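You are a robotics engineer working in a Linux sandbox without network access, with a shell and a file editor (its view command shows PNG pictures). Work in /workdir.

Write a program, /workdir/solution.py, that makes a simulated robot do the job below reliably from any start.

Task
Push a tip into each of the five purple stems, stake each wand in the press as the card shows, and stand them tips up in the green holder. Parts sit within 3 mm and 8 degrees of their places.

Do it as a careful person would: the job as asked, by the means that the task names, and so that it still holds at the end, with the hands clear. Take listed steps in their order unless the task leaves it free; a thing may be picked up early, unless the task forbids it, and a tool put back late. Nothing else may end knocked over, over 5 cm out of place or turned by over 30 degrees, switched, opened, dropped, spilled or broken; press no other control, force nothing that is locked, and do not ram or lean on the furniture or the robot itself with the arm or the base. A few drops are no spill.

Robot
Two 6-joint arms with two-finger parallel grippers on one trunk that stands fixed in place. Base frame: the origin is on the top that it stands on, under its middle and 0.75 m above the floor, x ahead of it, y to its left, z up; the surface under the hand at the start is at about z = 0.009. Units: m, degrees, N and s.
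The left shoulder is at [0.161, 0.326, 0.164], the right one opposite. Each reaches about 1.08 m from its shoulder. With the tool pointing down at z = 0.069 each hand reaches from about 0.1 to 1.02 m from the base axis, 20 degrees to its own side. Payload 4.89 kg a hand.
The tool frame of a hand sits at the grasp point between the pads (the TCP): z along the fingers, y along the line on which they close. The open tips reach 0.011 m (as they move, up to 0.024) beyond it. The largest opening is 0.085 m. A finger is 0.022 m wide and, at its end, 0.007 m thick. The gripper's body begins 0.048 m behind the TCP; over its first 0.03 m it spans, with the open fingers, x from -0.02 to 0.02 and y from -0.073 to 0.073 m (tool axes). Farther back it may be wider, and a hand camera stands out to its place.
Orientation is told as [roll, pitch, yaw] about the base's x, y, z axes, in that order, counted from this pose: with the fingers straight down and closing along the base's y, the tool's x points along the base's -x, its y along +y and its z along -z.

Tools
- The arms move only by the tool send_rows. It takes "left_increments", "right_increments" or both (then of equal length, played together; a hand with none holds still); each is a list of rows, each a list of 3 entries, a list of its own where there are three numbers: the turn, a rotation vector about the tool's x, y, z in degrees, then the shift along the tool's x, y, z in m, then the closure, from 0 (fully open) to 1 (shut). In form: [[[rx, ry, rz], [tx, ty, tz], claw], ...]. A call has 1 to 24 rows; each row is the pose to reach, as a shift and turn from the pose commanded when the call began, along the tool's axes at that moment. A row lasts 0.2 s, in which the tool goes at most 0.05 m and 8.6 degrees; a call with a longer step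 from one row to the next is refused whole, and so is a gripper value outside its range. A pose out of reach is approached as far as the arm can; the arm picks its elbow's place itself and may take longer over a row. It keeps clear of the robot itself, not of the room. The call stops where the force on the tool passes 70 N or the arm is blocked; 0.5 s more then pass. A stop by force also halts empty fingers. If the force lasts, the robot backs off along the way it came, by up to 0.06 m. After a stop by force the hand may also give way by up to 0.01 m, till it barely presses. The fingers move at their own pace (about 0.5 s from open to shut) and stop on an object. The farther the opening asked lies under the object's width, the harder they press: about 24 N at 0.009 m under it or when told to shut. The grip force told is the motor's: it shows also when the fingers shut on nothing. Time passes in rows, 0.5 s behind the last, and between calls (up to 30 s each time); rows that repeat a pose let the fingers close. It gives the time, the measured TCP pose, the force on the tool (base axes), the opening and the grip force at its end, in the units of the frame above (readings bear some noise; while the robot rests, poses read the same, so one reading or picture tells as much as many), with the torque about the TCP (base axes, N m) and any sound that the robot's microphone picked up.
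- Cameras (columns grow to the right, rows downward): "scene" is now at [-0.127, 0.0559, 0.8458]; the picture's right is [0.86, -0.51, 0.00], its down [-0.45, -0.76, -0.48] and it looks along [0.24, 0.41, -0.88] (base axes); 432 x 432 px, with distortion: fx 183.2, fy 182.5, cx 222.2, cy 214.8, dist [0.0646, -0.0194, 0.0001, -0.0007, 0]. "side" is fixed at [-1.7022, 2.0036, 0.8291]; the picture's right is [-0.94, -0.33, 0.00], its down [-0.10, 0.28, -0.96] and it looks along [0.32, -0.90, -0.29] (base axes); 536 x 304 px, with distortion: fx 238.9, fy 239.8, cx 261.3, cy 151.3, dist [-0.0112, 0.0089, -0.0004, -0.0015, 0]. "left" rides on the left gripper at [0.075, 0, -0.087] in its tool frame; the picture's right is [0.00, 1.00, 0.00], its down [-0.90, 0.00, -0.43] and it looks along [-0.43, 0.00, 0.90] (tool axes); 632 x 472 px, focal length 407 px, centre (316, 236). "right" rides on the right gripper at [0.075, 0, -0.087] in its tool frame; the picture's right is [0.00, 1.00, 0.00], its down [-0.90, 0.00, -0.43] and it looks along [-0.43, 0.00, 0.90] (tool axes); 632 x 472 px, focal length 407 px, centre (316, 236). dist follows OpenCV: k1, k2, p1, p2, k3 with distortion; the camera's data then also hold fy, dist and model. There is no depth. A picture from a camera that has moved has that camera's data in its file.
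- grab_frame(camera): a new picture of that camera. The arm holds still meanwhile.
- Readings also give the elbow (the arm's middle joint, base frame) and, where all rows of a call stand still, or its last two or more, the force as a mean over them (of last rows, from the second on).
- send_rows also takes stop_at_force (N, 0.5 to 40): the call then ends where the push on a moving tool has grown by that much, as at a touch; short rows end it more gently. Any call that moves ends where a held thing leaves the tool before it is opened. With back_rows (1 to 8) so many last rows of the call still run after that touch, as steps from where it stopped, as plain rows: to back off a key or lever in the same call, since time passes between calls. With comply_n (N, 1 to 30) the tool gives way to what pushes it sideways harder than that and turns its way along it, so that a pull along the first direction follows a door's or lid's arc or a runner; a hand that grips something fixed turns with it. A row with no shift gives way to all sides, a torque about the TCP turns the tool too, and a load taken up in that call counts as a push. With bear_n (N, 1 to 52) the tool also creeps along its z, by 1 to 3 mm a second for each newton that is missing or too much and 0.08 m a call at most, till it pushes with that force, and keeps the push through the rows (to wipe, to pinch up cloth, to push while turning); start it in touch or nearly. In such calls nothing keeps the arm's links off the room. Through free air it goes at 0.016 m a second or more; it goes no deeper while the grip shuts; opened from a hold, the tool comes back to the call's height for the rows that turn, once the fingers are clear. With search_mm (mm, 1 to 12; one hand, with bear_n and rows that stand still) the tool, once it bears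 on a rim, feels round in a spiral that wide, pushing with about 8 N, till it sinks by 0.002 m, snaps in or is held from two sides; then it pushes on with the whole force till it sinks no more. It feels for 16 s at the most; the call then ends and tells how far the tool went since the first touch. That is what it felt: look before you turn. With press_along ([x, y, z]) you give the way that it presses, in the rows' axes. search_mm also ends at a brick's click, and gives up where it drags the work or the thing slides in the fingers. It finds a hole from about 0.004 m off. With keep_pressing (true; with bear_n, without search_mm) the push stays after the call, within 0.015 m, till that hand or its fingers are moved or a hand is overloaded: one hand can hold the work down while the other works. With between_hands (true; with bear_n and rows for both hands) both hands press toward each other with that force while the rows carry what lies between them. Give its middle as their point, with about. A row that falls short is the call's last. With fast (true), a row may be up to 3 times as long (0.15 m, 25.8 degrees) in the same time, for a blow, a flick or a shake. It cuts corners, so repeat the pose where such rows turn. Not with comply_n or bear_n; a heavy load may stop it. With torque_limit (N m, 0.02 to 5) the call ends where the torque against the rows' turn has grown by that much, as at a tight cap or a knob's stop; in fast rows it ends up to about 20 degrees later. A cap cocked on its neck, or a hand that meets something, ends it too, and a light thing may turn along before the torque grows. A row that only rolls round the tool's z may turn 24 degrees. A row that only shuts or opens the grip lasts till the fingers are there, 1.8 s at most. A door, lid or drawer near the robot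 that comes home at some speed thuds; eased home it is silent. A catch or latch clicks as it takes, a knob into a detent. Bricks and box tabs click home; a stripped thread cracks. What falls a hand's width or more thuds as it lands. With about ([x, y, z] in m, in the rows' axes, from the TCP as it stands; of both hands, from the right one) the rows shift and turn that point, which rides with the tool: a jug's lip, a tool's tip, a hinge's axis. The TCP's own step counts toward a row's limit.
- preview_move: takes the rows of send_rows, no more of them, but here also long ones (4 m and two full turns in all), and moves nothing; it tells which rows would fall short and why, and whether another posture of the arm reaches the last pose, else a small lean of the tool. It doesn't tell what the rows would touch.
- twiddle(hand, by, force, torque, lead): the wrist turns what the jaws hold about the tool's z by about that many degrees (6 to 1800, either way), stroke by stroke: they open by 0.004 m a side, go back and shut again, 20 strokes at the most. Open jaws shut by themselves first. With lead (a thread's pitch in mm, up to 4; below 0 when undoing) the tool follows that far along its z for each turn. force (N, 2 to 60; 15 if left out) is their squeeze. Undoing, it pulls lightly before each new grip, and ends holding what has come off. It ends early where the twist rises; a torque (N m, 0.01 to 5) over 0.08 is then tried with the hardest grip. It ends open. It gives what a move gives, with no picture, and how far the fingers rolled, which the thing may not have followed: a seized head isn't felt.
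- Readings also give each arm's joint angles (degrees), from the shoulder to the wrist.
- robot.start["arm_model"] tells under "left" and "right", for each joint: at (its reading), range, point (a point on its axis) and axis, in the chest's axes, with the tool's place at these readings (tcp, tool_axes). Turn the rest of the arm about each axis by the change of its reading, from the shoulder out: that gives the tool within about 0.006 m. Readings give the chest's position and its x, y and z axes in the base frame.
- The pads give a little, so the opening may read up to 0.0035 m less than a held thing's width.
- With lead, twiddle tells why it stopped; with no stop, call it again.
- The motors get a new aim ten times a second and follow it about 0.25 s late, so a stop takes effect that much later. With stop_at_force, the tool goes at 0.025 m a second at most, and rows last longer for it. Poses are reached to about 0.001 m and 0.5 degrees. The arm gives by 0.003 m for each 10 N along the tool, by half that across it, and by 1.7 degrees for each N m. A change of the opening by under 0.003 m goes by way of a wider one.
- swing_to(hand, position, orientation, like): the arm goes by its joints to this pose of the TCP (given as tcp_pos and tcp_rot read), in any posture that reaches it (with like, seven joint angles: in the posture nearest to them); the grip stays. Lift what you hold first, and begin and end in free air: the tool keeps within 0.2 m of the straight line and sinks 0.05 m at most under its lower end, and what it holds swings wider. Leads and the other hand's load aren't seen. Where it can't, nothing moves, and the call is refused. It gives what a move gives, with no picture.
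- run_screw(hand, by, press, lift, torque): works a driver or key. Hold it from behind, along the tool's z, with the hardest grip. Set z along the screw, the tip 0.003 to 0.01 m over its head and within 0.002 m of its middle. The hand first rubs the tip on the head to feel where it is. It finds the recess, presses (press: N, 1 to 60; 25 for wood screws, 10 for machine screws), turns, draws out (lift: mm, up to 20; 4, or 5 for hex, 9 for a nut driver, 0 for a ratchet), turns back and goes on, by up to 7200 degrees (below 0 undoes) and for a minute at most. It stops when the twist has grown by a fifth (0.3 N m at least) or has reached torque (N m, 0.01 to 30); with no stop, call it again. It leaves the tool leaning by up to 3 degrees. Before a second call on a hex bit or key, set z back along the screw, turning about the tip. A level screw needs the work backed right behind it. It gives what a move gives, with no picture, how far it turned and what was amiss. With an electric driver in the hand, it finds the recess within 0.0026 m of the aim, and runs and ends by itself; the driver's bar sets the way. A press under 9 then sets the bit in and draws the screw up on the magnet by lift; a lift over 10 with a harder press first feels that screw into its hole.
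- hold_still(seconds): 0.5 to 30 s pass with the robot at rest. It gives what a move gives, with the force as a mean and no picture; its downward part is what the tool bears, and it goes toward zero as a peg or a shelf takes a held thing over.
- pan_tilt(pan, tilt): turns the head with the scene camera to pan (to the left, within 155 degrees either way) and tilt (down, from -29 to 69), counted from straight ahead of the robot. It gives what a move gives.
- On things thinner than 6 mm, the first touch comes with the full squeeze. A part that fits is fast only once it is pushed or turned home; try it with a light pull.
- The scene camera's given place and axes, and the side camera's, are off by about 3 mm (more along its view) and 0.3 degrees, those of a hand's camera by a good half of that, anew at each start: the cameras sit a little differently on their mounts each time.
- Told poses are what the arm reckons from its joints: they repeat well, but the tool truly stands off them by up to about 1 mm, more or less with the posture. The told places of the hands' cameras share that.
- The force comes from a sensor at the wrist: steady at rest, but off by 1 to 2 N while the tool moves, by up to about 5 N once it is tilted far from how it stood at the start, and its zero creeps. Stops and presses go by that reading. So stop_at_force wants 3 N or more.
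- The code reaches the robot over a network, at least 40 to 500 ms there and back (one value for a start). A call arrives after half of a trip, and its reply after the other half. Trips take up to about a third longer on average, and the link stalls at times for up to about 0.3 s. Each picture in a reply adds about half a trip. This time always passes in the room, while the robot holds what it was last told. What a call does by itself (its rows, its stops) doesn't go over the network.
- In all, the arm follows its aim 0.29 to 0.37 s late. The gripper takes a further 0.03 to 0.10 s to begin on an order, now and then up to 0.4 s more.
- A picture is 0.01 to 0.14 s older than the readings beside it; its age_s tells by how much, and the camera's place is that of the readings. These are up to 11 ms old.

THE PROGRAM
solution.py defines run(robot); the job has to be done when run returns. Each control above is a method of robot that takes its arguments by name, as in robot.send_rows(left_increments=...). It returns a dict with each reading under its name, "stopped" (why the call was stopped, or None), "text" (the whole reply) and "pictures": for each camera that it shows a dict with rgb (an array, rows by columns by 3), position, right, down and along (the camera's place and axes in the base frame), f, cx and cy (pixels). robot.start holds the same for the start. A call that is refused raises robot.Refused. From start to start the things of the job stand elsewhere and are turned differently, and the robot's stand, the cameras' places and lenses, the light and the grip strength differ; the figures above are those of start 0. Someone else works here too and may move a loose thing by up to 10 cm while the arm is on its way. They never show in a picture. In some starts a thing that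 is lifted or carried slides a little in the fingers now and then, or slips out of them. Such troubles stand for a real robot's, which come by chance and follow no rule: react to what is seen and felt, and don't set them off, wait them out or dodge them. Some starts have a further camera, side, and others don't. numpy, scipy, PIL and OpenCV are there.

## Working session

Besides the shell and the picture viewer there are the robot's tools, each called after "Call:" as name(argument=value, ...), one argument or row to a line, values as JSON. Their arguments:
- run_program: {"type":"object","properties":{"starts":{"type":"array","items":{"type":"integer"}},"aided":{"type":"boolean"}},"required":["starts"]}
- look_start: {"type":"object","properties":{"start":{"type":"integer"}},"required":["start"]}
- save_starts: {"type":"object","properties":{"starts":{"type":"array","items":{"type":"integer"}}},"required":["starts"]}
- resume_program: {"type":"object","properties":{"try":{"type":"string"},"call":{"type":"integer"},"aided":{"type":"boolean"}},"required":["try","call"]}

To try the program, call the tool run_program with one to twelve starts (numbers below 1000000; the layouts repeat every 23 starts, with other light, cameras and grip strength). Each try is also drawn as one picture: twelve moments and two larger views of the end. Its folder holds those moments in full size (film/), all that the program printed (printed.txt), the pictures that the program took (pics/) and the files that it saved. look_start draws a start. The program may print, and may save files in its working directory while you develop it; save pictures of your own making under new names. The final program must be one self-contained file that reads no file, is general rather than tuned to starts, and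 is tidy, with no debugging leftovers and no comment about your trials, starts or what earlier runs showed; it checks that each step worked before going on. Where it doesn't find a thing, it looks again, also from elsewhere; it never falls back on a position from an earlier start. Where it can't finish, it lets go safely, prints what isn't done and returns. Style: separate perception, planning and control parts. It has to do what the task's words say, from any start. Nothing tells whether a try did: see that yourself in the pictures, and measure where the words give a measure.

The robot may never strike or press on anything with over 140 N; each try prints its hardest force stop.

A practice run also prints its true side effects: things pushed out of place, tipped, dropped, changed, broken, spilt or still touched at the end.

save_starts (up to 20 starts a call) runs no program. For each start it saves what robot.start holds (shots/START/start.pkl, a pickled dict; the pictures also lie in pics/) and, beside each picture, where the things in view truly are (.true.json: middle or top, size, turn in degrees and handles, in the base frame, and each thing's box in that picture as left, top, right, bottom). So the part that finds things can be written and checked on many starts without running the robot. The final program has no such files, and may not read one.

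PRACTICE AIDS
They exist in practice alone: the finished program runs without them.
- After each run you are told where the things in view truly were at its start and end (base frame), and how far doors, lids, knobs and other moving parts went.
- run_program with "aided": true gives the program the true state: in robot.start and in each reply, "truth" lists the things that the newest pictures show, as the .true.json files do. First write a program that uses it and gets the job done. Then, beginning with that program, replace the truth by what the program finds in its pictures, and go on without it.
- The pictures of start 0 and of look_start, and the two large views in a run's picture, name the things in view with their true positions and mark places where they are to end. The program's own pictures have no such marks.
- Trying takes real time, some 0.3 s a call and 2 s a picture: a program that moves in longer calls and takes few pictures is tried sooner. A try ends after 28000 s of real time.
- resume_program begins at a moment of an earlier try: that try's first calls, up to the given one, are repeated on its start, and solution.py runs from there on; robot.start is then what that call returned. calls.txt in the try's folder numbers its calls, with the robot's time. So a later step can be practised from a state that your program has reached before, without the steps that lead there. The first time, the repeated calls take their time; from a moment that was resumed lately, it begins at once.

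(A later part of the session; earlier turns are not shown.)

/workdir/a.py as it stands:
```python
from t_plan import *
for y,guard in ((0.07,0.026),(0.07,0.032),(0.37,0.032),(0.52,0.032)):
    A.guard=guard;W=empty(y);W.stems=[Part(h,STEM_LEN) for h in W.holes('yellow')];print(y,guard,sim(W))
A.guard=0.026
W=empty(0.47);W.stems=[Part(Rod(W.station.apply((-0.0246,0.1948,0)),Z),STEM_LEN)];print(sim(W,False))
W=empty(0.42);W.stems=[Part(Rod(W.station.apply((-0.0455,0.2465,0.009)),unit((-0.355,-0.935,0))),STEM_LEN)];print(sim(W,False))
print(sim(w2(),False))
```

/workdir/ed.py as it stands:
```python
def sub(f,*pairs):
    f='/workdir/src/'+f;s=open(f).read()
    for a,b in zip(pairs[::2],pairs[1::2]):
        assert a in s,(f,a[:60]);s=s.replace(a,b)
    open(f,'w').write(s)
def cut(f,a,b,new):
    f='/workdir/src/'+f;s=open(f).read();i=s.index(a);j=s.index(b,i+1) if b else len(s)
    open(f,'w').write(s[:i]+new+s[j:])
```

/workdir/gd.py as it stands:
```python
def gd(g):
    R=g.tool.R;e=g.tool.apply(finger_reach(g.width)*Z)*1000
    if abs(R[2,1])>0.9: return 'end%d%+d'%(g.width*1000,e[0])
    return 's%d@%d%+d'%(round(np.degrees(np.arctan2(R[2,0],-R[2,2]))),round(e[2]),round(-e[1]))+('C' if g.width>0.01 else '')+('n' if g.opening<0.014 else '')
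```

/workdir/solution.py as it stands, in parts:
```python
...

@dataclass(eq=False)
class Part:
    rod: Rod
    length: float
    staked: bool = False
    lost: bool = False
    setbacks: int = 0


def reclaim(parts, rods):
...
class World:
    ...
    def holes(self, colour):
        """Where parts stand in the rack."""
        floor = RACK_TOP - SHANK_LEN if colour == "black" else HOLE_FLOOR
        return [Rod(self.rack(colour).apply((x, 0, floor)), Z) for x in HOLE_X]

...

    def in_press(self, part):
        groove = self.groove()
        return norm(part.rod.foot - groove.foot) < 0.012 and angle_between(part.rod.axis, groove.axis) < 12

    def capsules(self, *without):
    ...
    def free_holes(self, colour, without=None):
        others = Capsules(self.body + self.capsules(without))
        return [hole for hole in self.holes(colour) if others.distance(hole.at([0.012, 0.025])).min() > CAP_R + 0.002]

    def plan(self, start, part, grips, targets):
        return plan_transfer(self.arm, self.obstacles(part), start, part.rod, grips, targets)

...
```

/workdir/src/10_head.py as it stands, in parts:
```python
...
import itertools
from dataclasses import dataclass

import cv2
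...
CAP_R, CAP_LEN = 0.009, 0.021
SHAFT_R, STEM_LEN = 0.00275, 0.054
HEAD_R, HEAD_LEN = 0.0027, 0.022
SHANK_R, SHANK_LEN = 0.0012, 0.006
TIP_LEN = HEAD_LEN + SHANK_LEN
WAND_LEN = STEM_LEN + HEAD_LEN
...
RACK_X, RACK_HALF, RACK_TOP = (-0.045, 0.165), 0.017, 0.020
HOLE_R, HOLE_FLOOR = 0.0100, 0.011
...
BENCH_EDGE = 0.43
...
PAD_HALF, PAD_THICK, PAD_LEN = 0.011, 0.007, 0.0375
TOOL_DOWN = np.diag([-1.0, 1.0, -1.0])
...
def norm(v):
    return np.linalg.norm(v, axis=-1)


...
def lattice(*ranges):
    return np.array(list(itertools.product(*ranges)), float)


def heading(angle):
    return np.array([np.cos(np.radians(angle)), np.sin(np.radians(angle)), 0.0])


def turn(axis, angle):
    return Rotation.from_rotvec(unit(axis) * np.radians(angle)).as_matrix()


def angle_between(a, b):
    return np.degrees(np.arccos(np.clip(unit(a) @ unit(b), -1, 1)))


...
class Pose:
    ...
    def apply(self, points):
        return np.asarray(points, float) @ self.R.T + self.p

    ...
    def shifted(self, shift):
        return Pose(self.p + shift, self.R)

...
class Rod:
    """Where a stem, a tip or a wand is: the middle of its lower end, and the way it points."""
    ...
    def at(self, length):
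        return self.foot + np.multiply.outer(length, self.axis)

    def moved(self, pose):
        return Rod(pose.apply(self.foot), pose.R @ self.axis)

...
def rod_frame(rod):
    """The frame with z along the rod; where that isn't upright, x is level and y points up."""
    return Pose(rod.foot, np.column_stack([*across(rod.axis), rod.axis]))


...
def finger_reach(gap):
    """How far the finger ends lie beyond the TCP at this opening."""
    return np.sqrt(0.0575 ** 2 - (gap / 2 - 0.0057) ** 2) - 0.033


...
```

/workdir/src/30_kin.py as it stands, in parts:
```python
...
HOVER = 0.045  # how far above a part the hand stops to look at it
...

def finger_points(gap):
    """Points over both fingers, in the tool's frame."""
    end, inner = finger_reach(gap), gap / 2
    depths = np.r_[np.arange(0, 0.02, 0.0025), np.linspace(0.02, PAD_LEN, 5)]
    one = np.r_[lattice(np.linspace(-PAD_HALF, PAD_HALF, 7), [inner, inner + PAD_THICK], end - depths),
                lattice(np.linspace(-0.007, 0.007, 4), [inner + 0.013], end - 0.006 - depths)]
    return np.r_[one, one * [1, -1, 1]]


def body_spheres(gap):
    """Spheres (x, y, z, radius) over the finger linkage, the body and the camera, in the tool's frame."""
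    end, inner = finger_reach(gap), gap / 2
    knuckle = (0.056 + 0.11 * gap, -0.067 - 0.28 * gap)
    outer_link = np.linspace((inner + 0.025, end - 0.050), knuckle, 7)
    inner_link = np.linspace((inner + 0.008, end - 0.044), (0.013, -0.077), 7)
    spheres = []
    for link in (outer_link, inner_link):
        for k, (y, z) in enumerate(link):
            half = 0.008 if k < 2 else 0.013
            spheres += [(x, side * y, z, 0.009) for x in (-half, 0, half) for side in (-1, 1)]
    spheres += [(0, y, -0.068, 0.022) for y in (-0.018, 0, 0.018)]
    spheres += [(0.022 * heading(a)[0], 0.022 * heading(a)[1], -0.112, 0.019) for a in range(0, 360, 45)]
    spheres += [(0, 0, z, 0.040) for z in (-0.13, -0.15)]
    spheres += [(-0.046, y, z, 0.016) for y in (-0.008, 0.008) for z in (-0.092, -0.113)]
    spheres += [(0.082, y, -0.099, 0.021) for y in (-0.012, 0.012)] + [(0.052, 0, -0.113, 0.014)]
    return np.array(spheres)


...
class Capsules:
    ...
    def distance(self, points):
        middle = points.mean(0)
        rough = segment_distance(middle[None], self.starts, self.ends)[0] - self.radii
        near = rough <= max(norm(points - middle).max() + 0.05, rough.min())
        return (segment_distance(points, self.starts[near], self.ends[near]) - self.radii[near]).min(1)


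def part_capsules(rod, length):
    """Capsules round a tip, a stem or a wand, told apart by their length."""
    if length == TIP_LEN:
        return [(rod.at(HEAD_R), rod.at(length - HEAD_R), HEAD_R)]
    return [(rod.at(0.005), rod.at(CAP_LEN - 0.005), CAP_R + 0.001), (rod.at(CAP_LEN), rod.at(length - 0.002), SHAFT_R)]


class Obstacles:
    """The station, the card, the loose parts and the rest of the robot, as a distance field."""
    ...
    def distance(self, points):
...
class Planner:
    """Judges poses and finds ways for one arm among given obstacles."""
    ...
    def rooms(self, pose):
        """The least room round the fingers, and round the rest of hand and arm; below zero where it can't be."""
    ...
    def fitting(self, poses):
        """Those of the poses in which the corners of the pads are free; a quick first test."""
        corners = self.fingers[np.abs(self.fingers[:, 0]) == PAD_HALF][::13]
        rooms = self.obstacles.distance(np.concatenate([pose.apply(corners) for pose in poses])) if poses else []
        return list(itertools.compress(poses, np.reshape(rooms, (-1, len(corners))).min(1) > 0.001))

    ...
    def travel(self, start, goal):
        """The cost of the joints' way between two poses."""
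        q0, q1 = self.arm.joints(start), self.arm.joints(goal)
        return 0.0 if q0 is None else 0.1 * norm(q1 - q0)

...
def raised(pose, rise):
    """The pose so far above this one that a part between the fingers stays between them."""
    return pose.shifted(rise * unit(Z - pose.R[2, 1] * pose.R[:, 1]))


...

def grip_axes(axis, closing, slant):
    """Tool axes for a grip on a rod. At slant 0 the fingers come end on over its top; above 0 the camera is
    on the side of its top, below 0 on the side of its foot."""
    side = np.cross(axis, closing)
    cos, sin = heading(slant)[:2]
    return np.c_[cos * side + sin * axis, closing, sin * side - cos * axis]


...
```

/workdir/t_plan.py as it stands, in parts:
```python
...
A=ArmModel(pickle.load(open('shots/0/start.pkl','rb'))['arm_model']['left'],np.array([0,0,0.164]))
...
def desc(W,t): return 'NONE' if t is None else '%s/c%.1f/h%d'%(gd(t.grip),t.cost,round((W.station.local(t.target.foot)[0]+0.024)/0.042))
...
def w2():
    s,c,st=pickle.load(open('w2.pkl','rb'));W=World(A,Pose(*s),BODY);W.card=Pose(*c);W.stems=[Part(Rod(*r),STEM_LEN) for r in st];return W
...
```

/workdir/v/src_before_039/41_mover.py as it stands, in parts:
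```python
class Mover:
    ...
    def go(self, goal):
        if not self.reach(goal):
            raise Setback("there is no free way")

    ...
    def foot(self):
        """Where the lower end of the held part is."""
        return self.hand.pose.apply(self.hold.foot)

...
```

```bash
cd /workdir && cat > src/31_grips.py <<'E'
NARROW_ROLLS = (0, -12, 12)
WIDE_ROLLS = NARROW_ROLLS + (-24, 24, -36, 36, -50, 50)


def finger_end_pose(point, axes, gap):
    """The pose that puts the middle between the finger ends at the point."""
    return Pose(point - finger_reach(gap) * axes[:, 2], axes)


@functools.lru_cache(None)
def rolled(angle):
    return Pose(np.zeros(3), turn(Z, angle))


@dataclass(frozen=True, eq=False)
class Grip:
    """How the fingers hold a rod: the tool's pose in the rod's frame, and how far it may roll round a lying one."""
    tool: Pose
    width: float
    opening: float
    cost: float
    rolls: tuple = NARROW_ROLLS

    def poses(self, rod, rolls=None):
        """The grip from all round an upright rod, or from above a lying one."""
        frame, angles = rod_frame(rod), range(0, 360, 15) if abs(rod.axis[2]) > 0.86 else rolls or self.rolls
        return [pose for angle in angles for pose in [frame * rolled(angle) * self.tool] if pose.R[2, 2] < 0.01]

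    @property
    def fingers(self):
        return self.tool.apply(finger_points(self.width))


def slanted_axes(slant):
    """Tool axes in a rod's frame. At slant 0 the fingers come end on over its top, at 90 square to it; above 0 the
    camera is on the side of its top, below 0 on the side of its foot."""
    cos, sin = heading(abs(slant))[:2]
    closing, ahead = (X if slant < 0 else -X), -sin * Y - cos * Z
    return np.c_[np.cross(closing, ahead), closing, ahead]


def side_grip(slant, along, beyond, width, opening, cost):
    """The grip that has the middle of the finger ends so far along the rod and so far beyond its axis."""
    return Grip(finger_end_pose(along * Z - beyond * Y, slanted_axes(slant), width), width, opening, cost)


def shaft_grips(rod):
    """Grips on the shaft with which a stem or a wand can be stood in a hole."""
    slants, best = ((0, 15, 30, 45, 60), 0) if rod.lean < 30 else ((15, 25, 35, 45, 55, 65, 75), rod.lean / 2)
    places = [(0.036, 0, 0.021, 0), (0.036, 0, 0.013, 0.6)]
    places += [(0.046, aside, 0.0105, 1.2 + 50 * abs(aside)) for aside in ((0, -0.005, 0.005) if rod.lean < 30 else (0,))]
    grips = []
    for slant, side, (along, aside, opening, cost) in itertools.product(slants, (1, -1), places):
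        cos, sin = heading(slant)[:2]
        beyond = min(0.004 * sin, 0.0065 - PAD_HALF * cos) if rod.lean > 60 else 0.002 * sin + aside
        if (slant or side > 0) and (slant < 20 or not aside):
            grips.append(side_grip(side * slant, along, beyond, 2 * SHAFT_R, opening,
                                   abs(slant - best) / 50 + 0.2 * (side > 0 and slant > 20) + cost))
    return grips


def cap_grips(slants):
    """Grips on the cap that keep the fingers off the trigger while the wand lies in the press."""
    grips = []
    for slant in slants:
        cos, sin = heading(slant)[:2]
        start, corner = (0.0138, 0.0182) if slant >= 60 else (0.0145, 0.007 / cos)
        ahead = corner - PAD_HALF
        grips.append(side_grip(slant, start + ahead * sin, ahead * cos, 2 * CAP_R, 0.028, abs(slant - 60) / 60))
    return grips


def tip_grips(rod):
    """Grips on a tip's head that leave its shank free."""
    if rod.lean < 30:
        return [side_grip(slant, 0.013 + 0.005 * sin, 0.002 * sin, 2 * HEAD_R, 0.015, abs(slant) / 40 + 0.1 * (slant > 0))
                for slant in (0, 10, -10, 20, -20, 30, -30, 45, -45, 60, -60) for sin in [abs(heading(slant)[1])]]
    return [side_grip(side * slant, 0.020 - 0.002 * cos, 0.0015 - PAD_HALF * cos, 2 * HEAD_R, opening,
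                      (90 - slant) / 30 + 0.2 * (side < 0) + cost)
            for slant in (90, 85, 75, 65, 55, 45) for cos in [heading(slant)[0]] for side in (1, -1)
            for opening, cost in ((0.015, 0), (0.010, 0.6))]


def loose_grips(rod, length):
    """Any grip with which a part can be taken out of a tight spot: from the side, or by its two ends."""
    if length == TIP_LEN:
        spots = [(0.017, HEAD_R, 0), (0.009, HEAD_R, 0.4), (0.024, HEAD_R, 0.6)]
        spans, depths = [(TIP_LEN, 0.0012), (TIP_LEN, 0)], [(0.0015, 0)]
    else:
        spots = [(0.0105, CAP_R, 0), (0.003, CAP_R, 0.5), (0.018, CAP_R, 0.4), (0.034, SHAFT_R, 0.2),
                 (0.050, SHAFT_R, 0.7)] + [(0.066, HEAD_R, 1.0)] * (length == WAND_LEN)
        spans, depths = [(CAP_LEN, -0.004), (length, 0.003)], [(0.005, 0), (0.002, 0.5)]
    grips = []
    for (along, radius, cost), (depth, shallow), aside, slant in itertools.product(
            spots, depths, (0, -0.008, 0.008), [-0.1, *range(-180, 181, 15)]):
        axes = slanted_axes(slant)
        grip = Grip(finger_end_pose(along * Z + axes @ (aside, 0, depth), axes, 2 * radius), 2 * radius, 2 * radius + 0.006,
                    abs(abs(slant) - rod.lean) / 60 + cost + shallow + 40 * abs(aside), WIDE_ROLLS)
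        _, up, ahead = grip.fingers.T
        if length == TIP_LEN or radius == CAP_R or not np.any((ahead < CAP_LEN + 0.002) & (np.abs(up) < CAP_R + 0.002)):
            grips.append(grip)
    for (span, depth), aside, side in itertools.product(spans, (0, -0.005, 0.005, -0.0098, 0.0098), (1, -1)):
        axes = np.c_[side * X, side * Z, -Y]
        grips.append(Grip(finger_end_pose(span / 2 * Z + axes @ (aside, 0, depth), axes, span), span, span + 0.007,
                          0.8 + 10 * span + 40 * abs(aside) + 0.5 * (depth == 0), WIDE_ROLLS))
    return grips


@dataclass(frozen=True, eq=False)
class Goal:
    """Where a part is to go. grips(rod) gives the grips that serve, targets(grip) pairs of rod and cost.
    With no targets, the part is only to be gripped."""
    grips: Callable
    targets: Callable = None


@dataclass(frozen=True, eq=False)
class Transfer:
    """How a part is moved: the grip, the tool's poses at both ends, and where the part is let go."""
    grip: Grip
    pick: Pose
    place: Pose
    target: Rod
    cost: float

    @property
    def frees(self):
        """Whether it only takes the part out of a tight spot."""
        return self.grip.rolls == WIDE_ROLLS


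def plan_transfer(arm, obstacles, start, rod, goal, failed=()):
    """The easiest transfer of the rod to the goal, or None. Grips like those that have failed count as hard."""
    def likeness(pose):
        return sum(np.exp(-norm(pose.p - other.p) / 0.02 - norm((pose.R - other.R).ravel())) for other in failed)

    best = Transfer(None, None, None, None, np.inf)
    for grip in sorted(goal.grips(rod), key=lambda grip: grip.cost):
        if grip.cost + 0.3 >= best.cost:
            break
        planner = Planner(arm, obstacles, grip.opening)
        picks = [(cost + grip.cost + 0.5 * planner.travel(start, pose) + 3 * likeness(pose), pose)
                 for pose in planner.fitting(grip.poses(rod)) for cost in [planner.cost(pose, HOVER)] if cost < best.cost]
        least, easiest = min(picks, key=lambda pick: pick[0], default=(np.inf, None))
        if goal.targets is None and least < best.cost:
            best = Transfer(grip, easiest, easiest, rod, least)
        for target, extra in goal.targets(grip) if least < best.cost else ():
            for place in grip.poses(target, NARROW_ROLLS) if least + extra < best.cost else ():
                cost = extra + planner.cost(place, HOVER)
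                for pick_cost, pick in picks if least + cost < best.cost else ():
                    total = cost + pick_cost + planner.travel(pick, place)
                    if total < best.cost:
                        best = Transfer(grip, pick, place, target, total)
    return best if best.grip else None


E
python3 - <<'E'
from ed import *
old=open('v/src_before_039/31_grips.py').read()
open('src/32_world.py','w').write(old[old.index('@dataclass(eq=False)\nclass Part'):])
cut('30_kin.py','def grip_axes',None,'')
sub('10_head.py','from dataclasses import dataclass\n','from dataclasses import dataclass, field\nfrom typing import Callable\n','def turn(axis, angle):','''def bearing_of(v):
    return np.degrees(np.arctan2(v[1], v[0]))


def turn(axis, angle):''')
sub('30_kin.py','def finger_points(gap):','@functools.lru_cache(256)\ndef finger_points(gap):','def body_spheres(gap):','@functools.lru_cache(256)\ndef body_spheres(gap):')
sub('32_world.py','    setbacks: int = 0\n','    setbacks: int = 0\n    failed_grips: list = field(default_factory=list)\n','''    def in_press(self, part):
        groove = self.groove()
        return norm(part.rod.foot - groove.foot) < 0.012 and angle_between(part.rod.axis, groove.axis) < 12
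''','''    def in_press(self, rod):
        groove = self.groove()
        return norm(rod.foot - groove.foot) < 0.012 and angle_between(rod.axis, groove.axis) < 12
''')
cut('32_world.py','    def plan(self, start, part, grips, targets):',None,'')
E
cat >> src/32_world.py <<'E'
    def standing(self, holes):
        """The goal of standing a stem or a wand in one of the holes, rather an early one."""
        def targets(grip):
            short = max(RACK_TOP - HOLE_FLOOR + 0.0015 - grip.fingers[:, 2].min(), 0.0015)
            return [(Rod(hole.at(short), Z), 0.25 * k) for k, hole in enumerate(holes)]

        return Goal(lambda rod: cap_grips((60, 55, 50, 45, 40)) if self.in_press(rod) else shaft_grips(rod), targets)

    def laying(self):
        """The goal of laying a wand in the groove, a little short of the stop and above the trigger."""
        groove = self.groove()
        return Goal(lambda rod: cap_grips((60, 65)), lambda grip: [(Rod(groove.at(-0.003) + 0.0015 * Z, groove.axis), 0)])

    @staticmethod
    def tipping(stem):
        return Goal(tip_grips, lambda grip: [(Rod(stem.rod.at(STEM_LEN - SHANK_LEN), Z), 0)])

    def plan(self, start, part, goal):
        return plan_transfer(self.arm, self.obstacles(part), start, part.rod, goal, part.failed_grips)

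    def clear_spots(self, part):
        """Places on the bench where the part can lie with room round it, the roomiest first."""
        obstacles, spots = self.obstacles(part), []
        places = self.station.apply(lattice(np.arange(-0.16, 0.23, 0.03), np.arange(-0.24, BENCH_EDGE - 0.07, 0.02), [0.024]))
        places = places[(obstacles.distance(places) > 0.022) & (norm((places - self.arm.base)[:, :2]) > 0.18)]
        height = 0.001 + (HEAD_R if part.length == TIP_LEN else CAP_R)
        for place, angle in itertools.product(places, range(0, 360, 30)):
            rod = Rod(place - 0.015 * heading(angle), heading(angle))
            if obstacles.distance(rod.at(np.linspace(0, part.length, 5))).min() > 0.022:
                room = obstacles.distance(rod.at([-0.03, 0.03, 0.09]) + 0.056 * Z).min()
                spots.append((room - 0.05 * norm(place - part.rod.foot), Rod(np.r_[rod.foot[:2], height], rod.axis)))
        return [rod for _, rod in sorted(spots, key=lambda spot: -spot[0])]

    def plan_freeing(self, start, part, goal):
        """A transfer that lays the part where it can be taken up for the goal."""
        obstacles, spots = self.obstacles(part), self.clear_spots(part)
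        easily = Goal(lambda rod: sorted(goal.grips(rod), key=lambda grip: grip.cost)[:8], goal.targets)

        @functools.lru_cache(None)
        def onward(spot):
            transfer = plan_transfer(self.arm, obstacles, start, Rod(spot.foot - 0.001 * Z, spot.axis), easily)
            return transfer.cost if transfer else np.inf

        def targets(grip):
            planner = Planner(self.arm, obstacles, grip.opening)
            reached = (spot for spot in spots if any(planner.cost(pose, HOVER) < 1 for pose in grip.poses(spot, [0])))
            useful = (spot for spot in itertools.islice(reached, 60) if onward(spot) < 3)
            return [(spot, 0.3 * onward(spot)) for spot in itertools.islice(useful, 2)]

        return self.plan(start, part, Goal(lambda rod: loose_grips(rod, part.length), targets))

    def setting_down(self, planner, start, part, hold):
        """Poses that have the held part, tilted as it is, a little above a clear spot."""
        rod = hold.moved(start)
        for spot in self.clear_spots(part):
            pose = Pose(start.p, turn(Z, bearing_of(spot.axis) - bearing_of(rod.axis)) @ start.R)
            ends = hold.moved(pose).at(np.array([0, part.length]))
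            pose = pose.shifted(np.r_[(spot.at(part.length / 2) - ends.mean(0))[:2], 0.03 - ends[:, 2].min()])
            if planner.cost(pose.shifted(-0.012 * Z), HOVER) < 1:
                yield pose

    def reserved_grip(self, start, part, loose):
        """Of the grips that would get the stem if the other loose ones were gone, the best, as a transfer."""
        obstacles = self.obstacles(*loose)
        return (plan_transfer(self.arm, obstacles, start, part.rod, Goal(shaft_grips))
                or plan_transfer(self.arm, obstacles, start, part.rod, Goal(lambda rod: loose_grips(rod, STEM_LEN))))

    def harmless_holes(self, part, reserved):
        """The free yellow holes in which the stem would be least in the way of the reserved grips."""
        def harm(hole):
            obstacles = Obstacles(self.station, self.card, part_capsules(hole, STEM_LEN))
            return sum(Planner(self.arm, obstacles, transfer.grip.opening).cost(transfer.pick, HOVER) == np.inf
                       for other, transfer in reserved.items() if transfer and other is not part)

        harms = {hole: harm(hole) for hole in self.free_holes("yellow", part)}
        return [hole for hole in harms if harms[hole] == min(harms.values())]

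    def plan_racking(self, start, loose):
        """Which of the loose stems to move next, and how. Those in tight spots go first, while there is most room."""
        reserved = {part: self.reserved_grip(start, part, loose) for part in loose}
        order = sorted(filter(reserved.get, loose), key=lambda part: part.setbacks - reserved[part].cost - part.rod.lean / 45)
        for part in order:
            goal = self.standing(self.harmless_holes(part, reserved))
            transfer = (self.plan_freeing if reserved[part].frees else self.plan)(start, part, goal)
            if transfer and (transfer.frees or transfer.cost < reserved[part].cost + 1.3):
                return part, transfer
        for plan, part in itertools.product((self.plan, self.plan_freeing), order):
            transfer = plan(start, part, self.standing(self.free_holes("yellow", part)))
            if transfer:
                return part, transfer
        return loose[0], None


E
python3 a.py
```

```text
0.07 0.026 0s 
  tips s-20@15+1/c1.0/h0 s-10@14+0/c0.7/h1 s-10@14+0/c0.3/h2 s0@13+0/c0.1/h3 s0@13+0/c0.1/h4 4s
  wands s65@20+3C/c1.4/h-1 s60@20+4C/c1.0/h0 | s65@20+3C/c1.3/h-1 s60@20+4C/c1.0/h1 | s65@20+3C/c1.3/h-1 s55@15+1C/c1.6/h2 | s65@20+3C/c1.3/h-1 s50@14+0C/c1.6/h3 | s60@20+4C/c1.6/h-1 s50@14+0C/c1.7/h4 | 13s
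0.07 0.032 0s 
  tips s-20@15+1/c1.0/h0 s-10@14+0/c0.7/h1 s-10@14+0/c0.3/h2 s0@13+0/c0.1/h3 s0@13+0/c0.1/h4 3s
  wands s65@20+3C/c1.4/h-1 s60@20+4C/c1.0/h0 | s65@20+3C/c1.3/h-1 s60@20+4C/c1.0/h1 | s65@20+3C/c1.3/h-1 s55@15+1C/c1.6/h2 | s60@20+4C/c1.5/h-1 s50@14+0C/c1.6/h3 | s60@20+4C/c1.6/h-1 s50@14+0C/c1.7/h4 | 13s
0.37 0.032 0s 
  tips s0@13+0/c0.1/h0 s0@13+0/c0.1/h1 s0@13+0/c0.1/h2 s0@13+0/c0.1/h3 s0@13+0/c0.1/h4 3s
  wands s65@20+3C/c1.3/h-1 s60@20+4C/c1.0/h0 | s65@20+3C/c1.3/h-1 s60@20+4C/c1.0/h1 | s65@20+3C/c1.3/h-1 s60@20+4C/c1.0/h2 | s65@20+3C/c1.3/h-1 s55@15+1C/c1.7/h3 | s65@20+3C/c1.4/h-1 s50@14+0C/c1.9/h4 | 9s
0.52 0.032 0s 
  tips s0@13+0/c0.1/h0 s0@13+0/c0.1/h1 s0@13+0/c0.0/h2 s0@13+0/c0.0/h3 s0@13+0/c0.0/h4 3s
  wands s65@20+3C/c1.3/h-1 s60@20+4C/c0.9/h0 | s65@20+3C/c1.3/h-1 s60@20+4C/c0.9/h1 | s65@20+3C/c1.3/h-1 s60@20+4C/c0.9/h2 | s65@20+3C/c1.3/h-1 s55@15+1C/c1.5/h3 | s65@20+3C/c1.3/h-1 s45@14-1C/c1.7/h4 | 11s
s0@46+0n/c2.3/h0 1s
FREE end21+0/c1.9/h-3 s-45@36-1/c0.7/h0 4s
s45@36-1/c0.9/h0 s15@36+1/c0.4/h1 s0@36+0/c0.3/h2 s-55@36+0/c1.1/h3 NONE [-0.07   0.275  0.009][-0.95 -0.3   0.  ] 8s
```

```bash
cd /workdir && cat > a.py <<'E'
from t_plan import *
for guard in (0.02,0.024,0.026,0.032):
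    A.guard=guard;W=w2();p=min(W.stems,key=lambda p:p.rod.foot[0]);cur=Pose(np.array([0.35,0.6,0.3]),TOOL_DOWN);W.tips=[Part(h,TIP_LEN) for h in W.holes('black')]
    t0=time.time();t=W.reserved_grip(cur,p,W.stems);print(guard,desc(W,t),time.time()-t0)
    t0=time.time();t=W.plan_freeing(cur,p,W.standing(W.holes('yellow')));print(desc(W,t),time.time()-t0)
E
python3 a.py
```

```text
0.02 NONE 0.673370361328125
NONE 1.2381620407104492
0.024 NONE 0.7895283699035645
NONE 1.2418253421783447
0.026 NONE 0.7016398906707764
NONE 1.1905708312988281
0.032 NONE 0.6561553478240967
NONE 1.3675992488861084
```

```bash
cd /workdir && cat > a.py <<'E'
from t_plan import *
W=w2();p=min(W.stems,key=lambda p:p.rod.foot[0]);ob=W.obstacles(*W.stems)
P=Planner(A,ob,0.025)
for slant in (120,130,135,140,145,150,-135,-140,-150):
  for along,depth in ((0.0105,0.006),(0.0105,0.0025),(0.005,0.004)):
    g=side_grip(slant,along,depth-PAD_HALF*abs(heading(slant)[0]),0.018,0.025,0)
    o=[]
    for pose in g.poses(p.rod,WIDE_ROLLS):
        r=np.min([P.rooms(raised(pose,h)) for h in (0,0.011,0.027,0.045)],0);o.append('--' if r[0]==-1 else '%d/%d'%tuple(r*1000))
    print(slant,along,depth,*o)
E
python3 a.py
```

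```text
120 0.0105 0.006 3/-51 -12/-19 -- -14/-14 -- -21/-21 -- -25/-25 --
120 0.0105 0.0025 6/-51 -9/-17 -- -13/-13 -- -21/-21 -- -23/-23 --
120 0.005 0.004 3/-45 -10/-13 -- -14/-14 -- -19/-19 -- -25/-25 --
130 0.0105 0.006 3/-23 -10/-10 0/-40 -14/-14 -4/-46 -19/-19 -11/-44 -27/-27 -14/-37
130 0.0105 0.0025 6/-23 -9/-9 2/-39 -14/-14 -1/-46 -21/-21 -8/-46 -26/-26 -13/-38
130 0.005 0.004 3/-17 -8/-8 1/-33 -15/-15 -2/-40 -17/-17 -12/-40 -26/-26 -18/-33
135 0.0105 0.006 3/-10 -9/-9 0/-24 -13/-13 -5/-29 -21/-21 -14/-31 -26/-26 -15/-25
135 0.0105 0.0025 6/-10 -9/-9 2/-24 -14/-14 -1/-29 -18/-18 -12/-33 -25/-25 -16/-26
135 0.005 0.004 3/-4 -8/-8 1/-18 -14/-14 -2/-23 -20/-20 -15/-27 -22/-22 -18/-21
140 0.0105 0.006 3/2 -9/-9 0/-9 -13/-13 -9/-13 -18/-18 -18/-20 -25/-25 -17/-17
140 0.0105 0.0025 6/3 -8/-8 2/-9 -14/-14 -6/-15 -21/-21 -16/-21 -23/-23 -17/-17
140 0.005 0.004 1/3 -7/-7 1/-3 -15/-15 -7/-9 -16/-16 -19/-19 -25/-25 -18/-18
145 0.0105 0.006 2/0 -8/-8 0/-3 -14/-14 -13/-13 -18/-18 -21/-21 -23/-23 -17/-17
145 0.0105 0.0025 3/2 -9/-9 2/0 -15/-15 -10/-10 -16/-16 -20/-20 -26/-26 -15/-15
145 0.005 0.004 0/0 -7/-7 1/-1 -14/-14 -11/-11 -17/-17 -21/-21 -23/-23 -18/-18
150 0.0105 0.006 -8/-8 -10/-10 -7/-7 -14/-14 -15/-15 -19/-19 -19/-19 -23/-23 -21/-21
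150 0.0105 0.0025 -4/-4 -7/-7 -4/-4 -14/-14 -14/-14 -19/-19 -21/-21 -21/-21 -19/-19
150 0.005 0.004 -6/-6 -8/-8 -5/-5 -14/-14 -15/-15 -16/-16 -20/-20 -21/-21 -21/-21
-135 0.0105 0.006 -- -9/-9 -6/-6 -13/-13 -11/-24 -21/-21 -17/-31 -26/-26 -24/-25
-135 0.0105 0.0025 -- -9/-9 2/-8 -14/-14 -8/-26 -18/-18 -14/-33 -25/-25 -22/-26
-135 0.005 0.004 -- -8/-8 -5/-5 -14/-14 -10/-20 -20/-20 -15/-27 -23/-23 -23/-23
-140 0.0105 0.006 -- -19/-19 -15/-15 -23/-23 -19/-19 -27/-27 -21/-21 -31/-31 -25/-25
-140 0.0105 0.0025 -- -16/-16 -13/-13 -19/-19 -18/-18 -24/-24 -23/-23 -30/-30 -25/-25
-140 0.005 0.004 -- -17/-17 -15/-15 -21/-21 -20/-20 -25/-25 -24/-24 -31/-31 -25/-25
-150 0.0105 0.006 -- -23/-23 -23/-23 -25/-25 -25/-25 -27/-27 -27/-27 -31/-31 -28/-28
-150 0.0105 0.0025 -- -23/-23 -22/-22 -24/-24 -22/-22 -24/-24 -24/-24 -28/-28 -27/-27
-150 0.005 0.004 -- -21/-21 -21/-21 -23/-23 -23/-23 -25/-25 -25/-25 -29/-29 -27/-27
```

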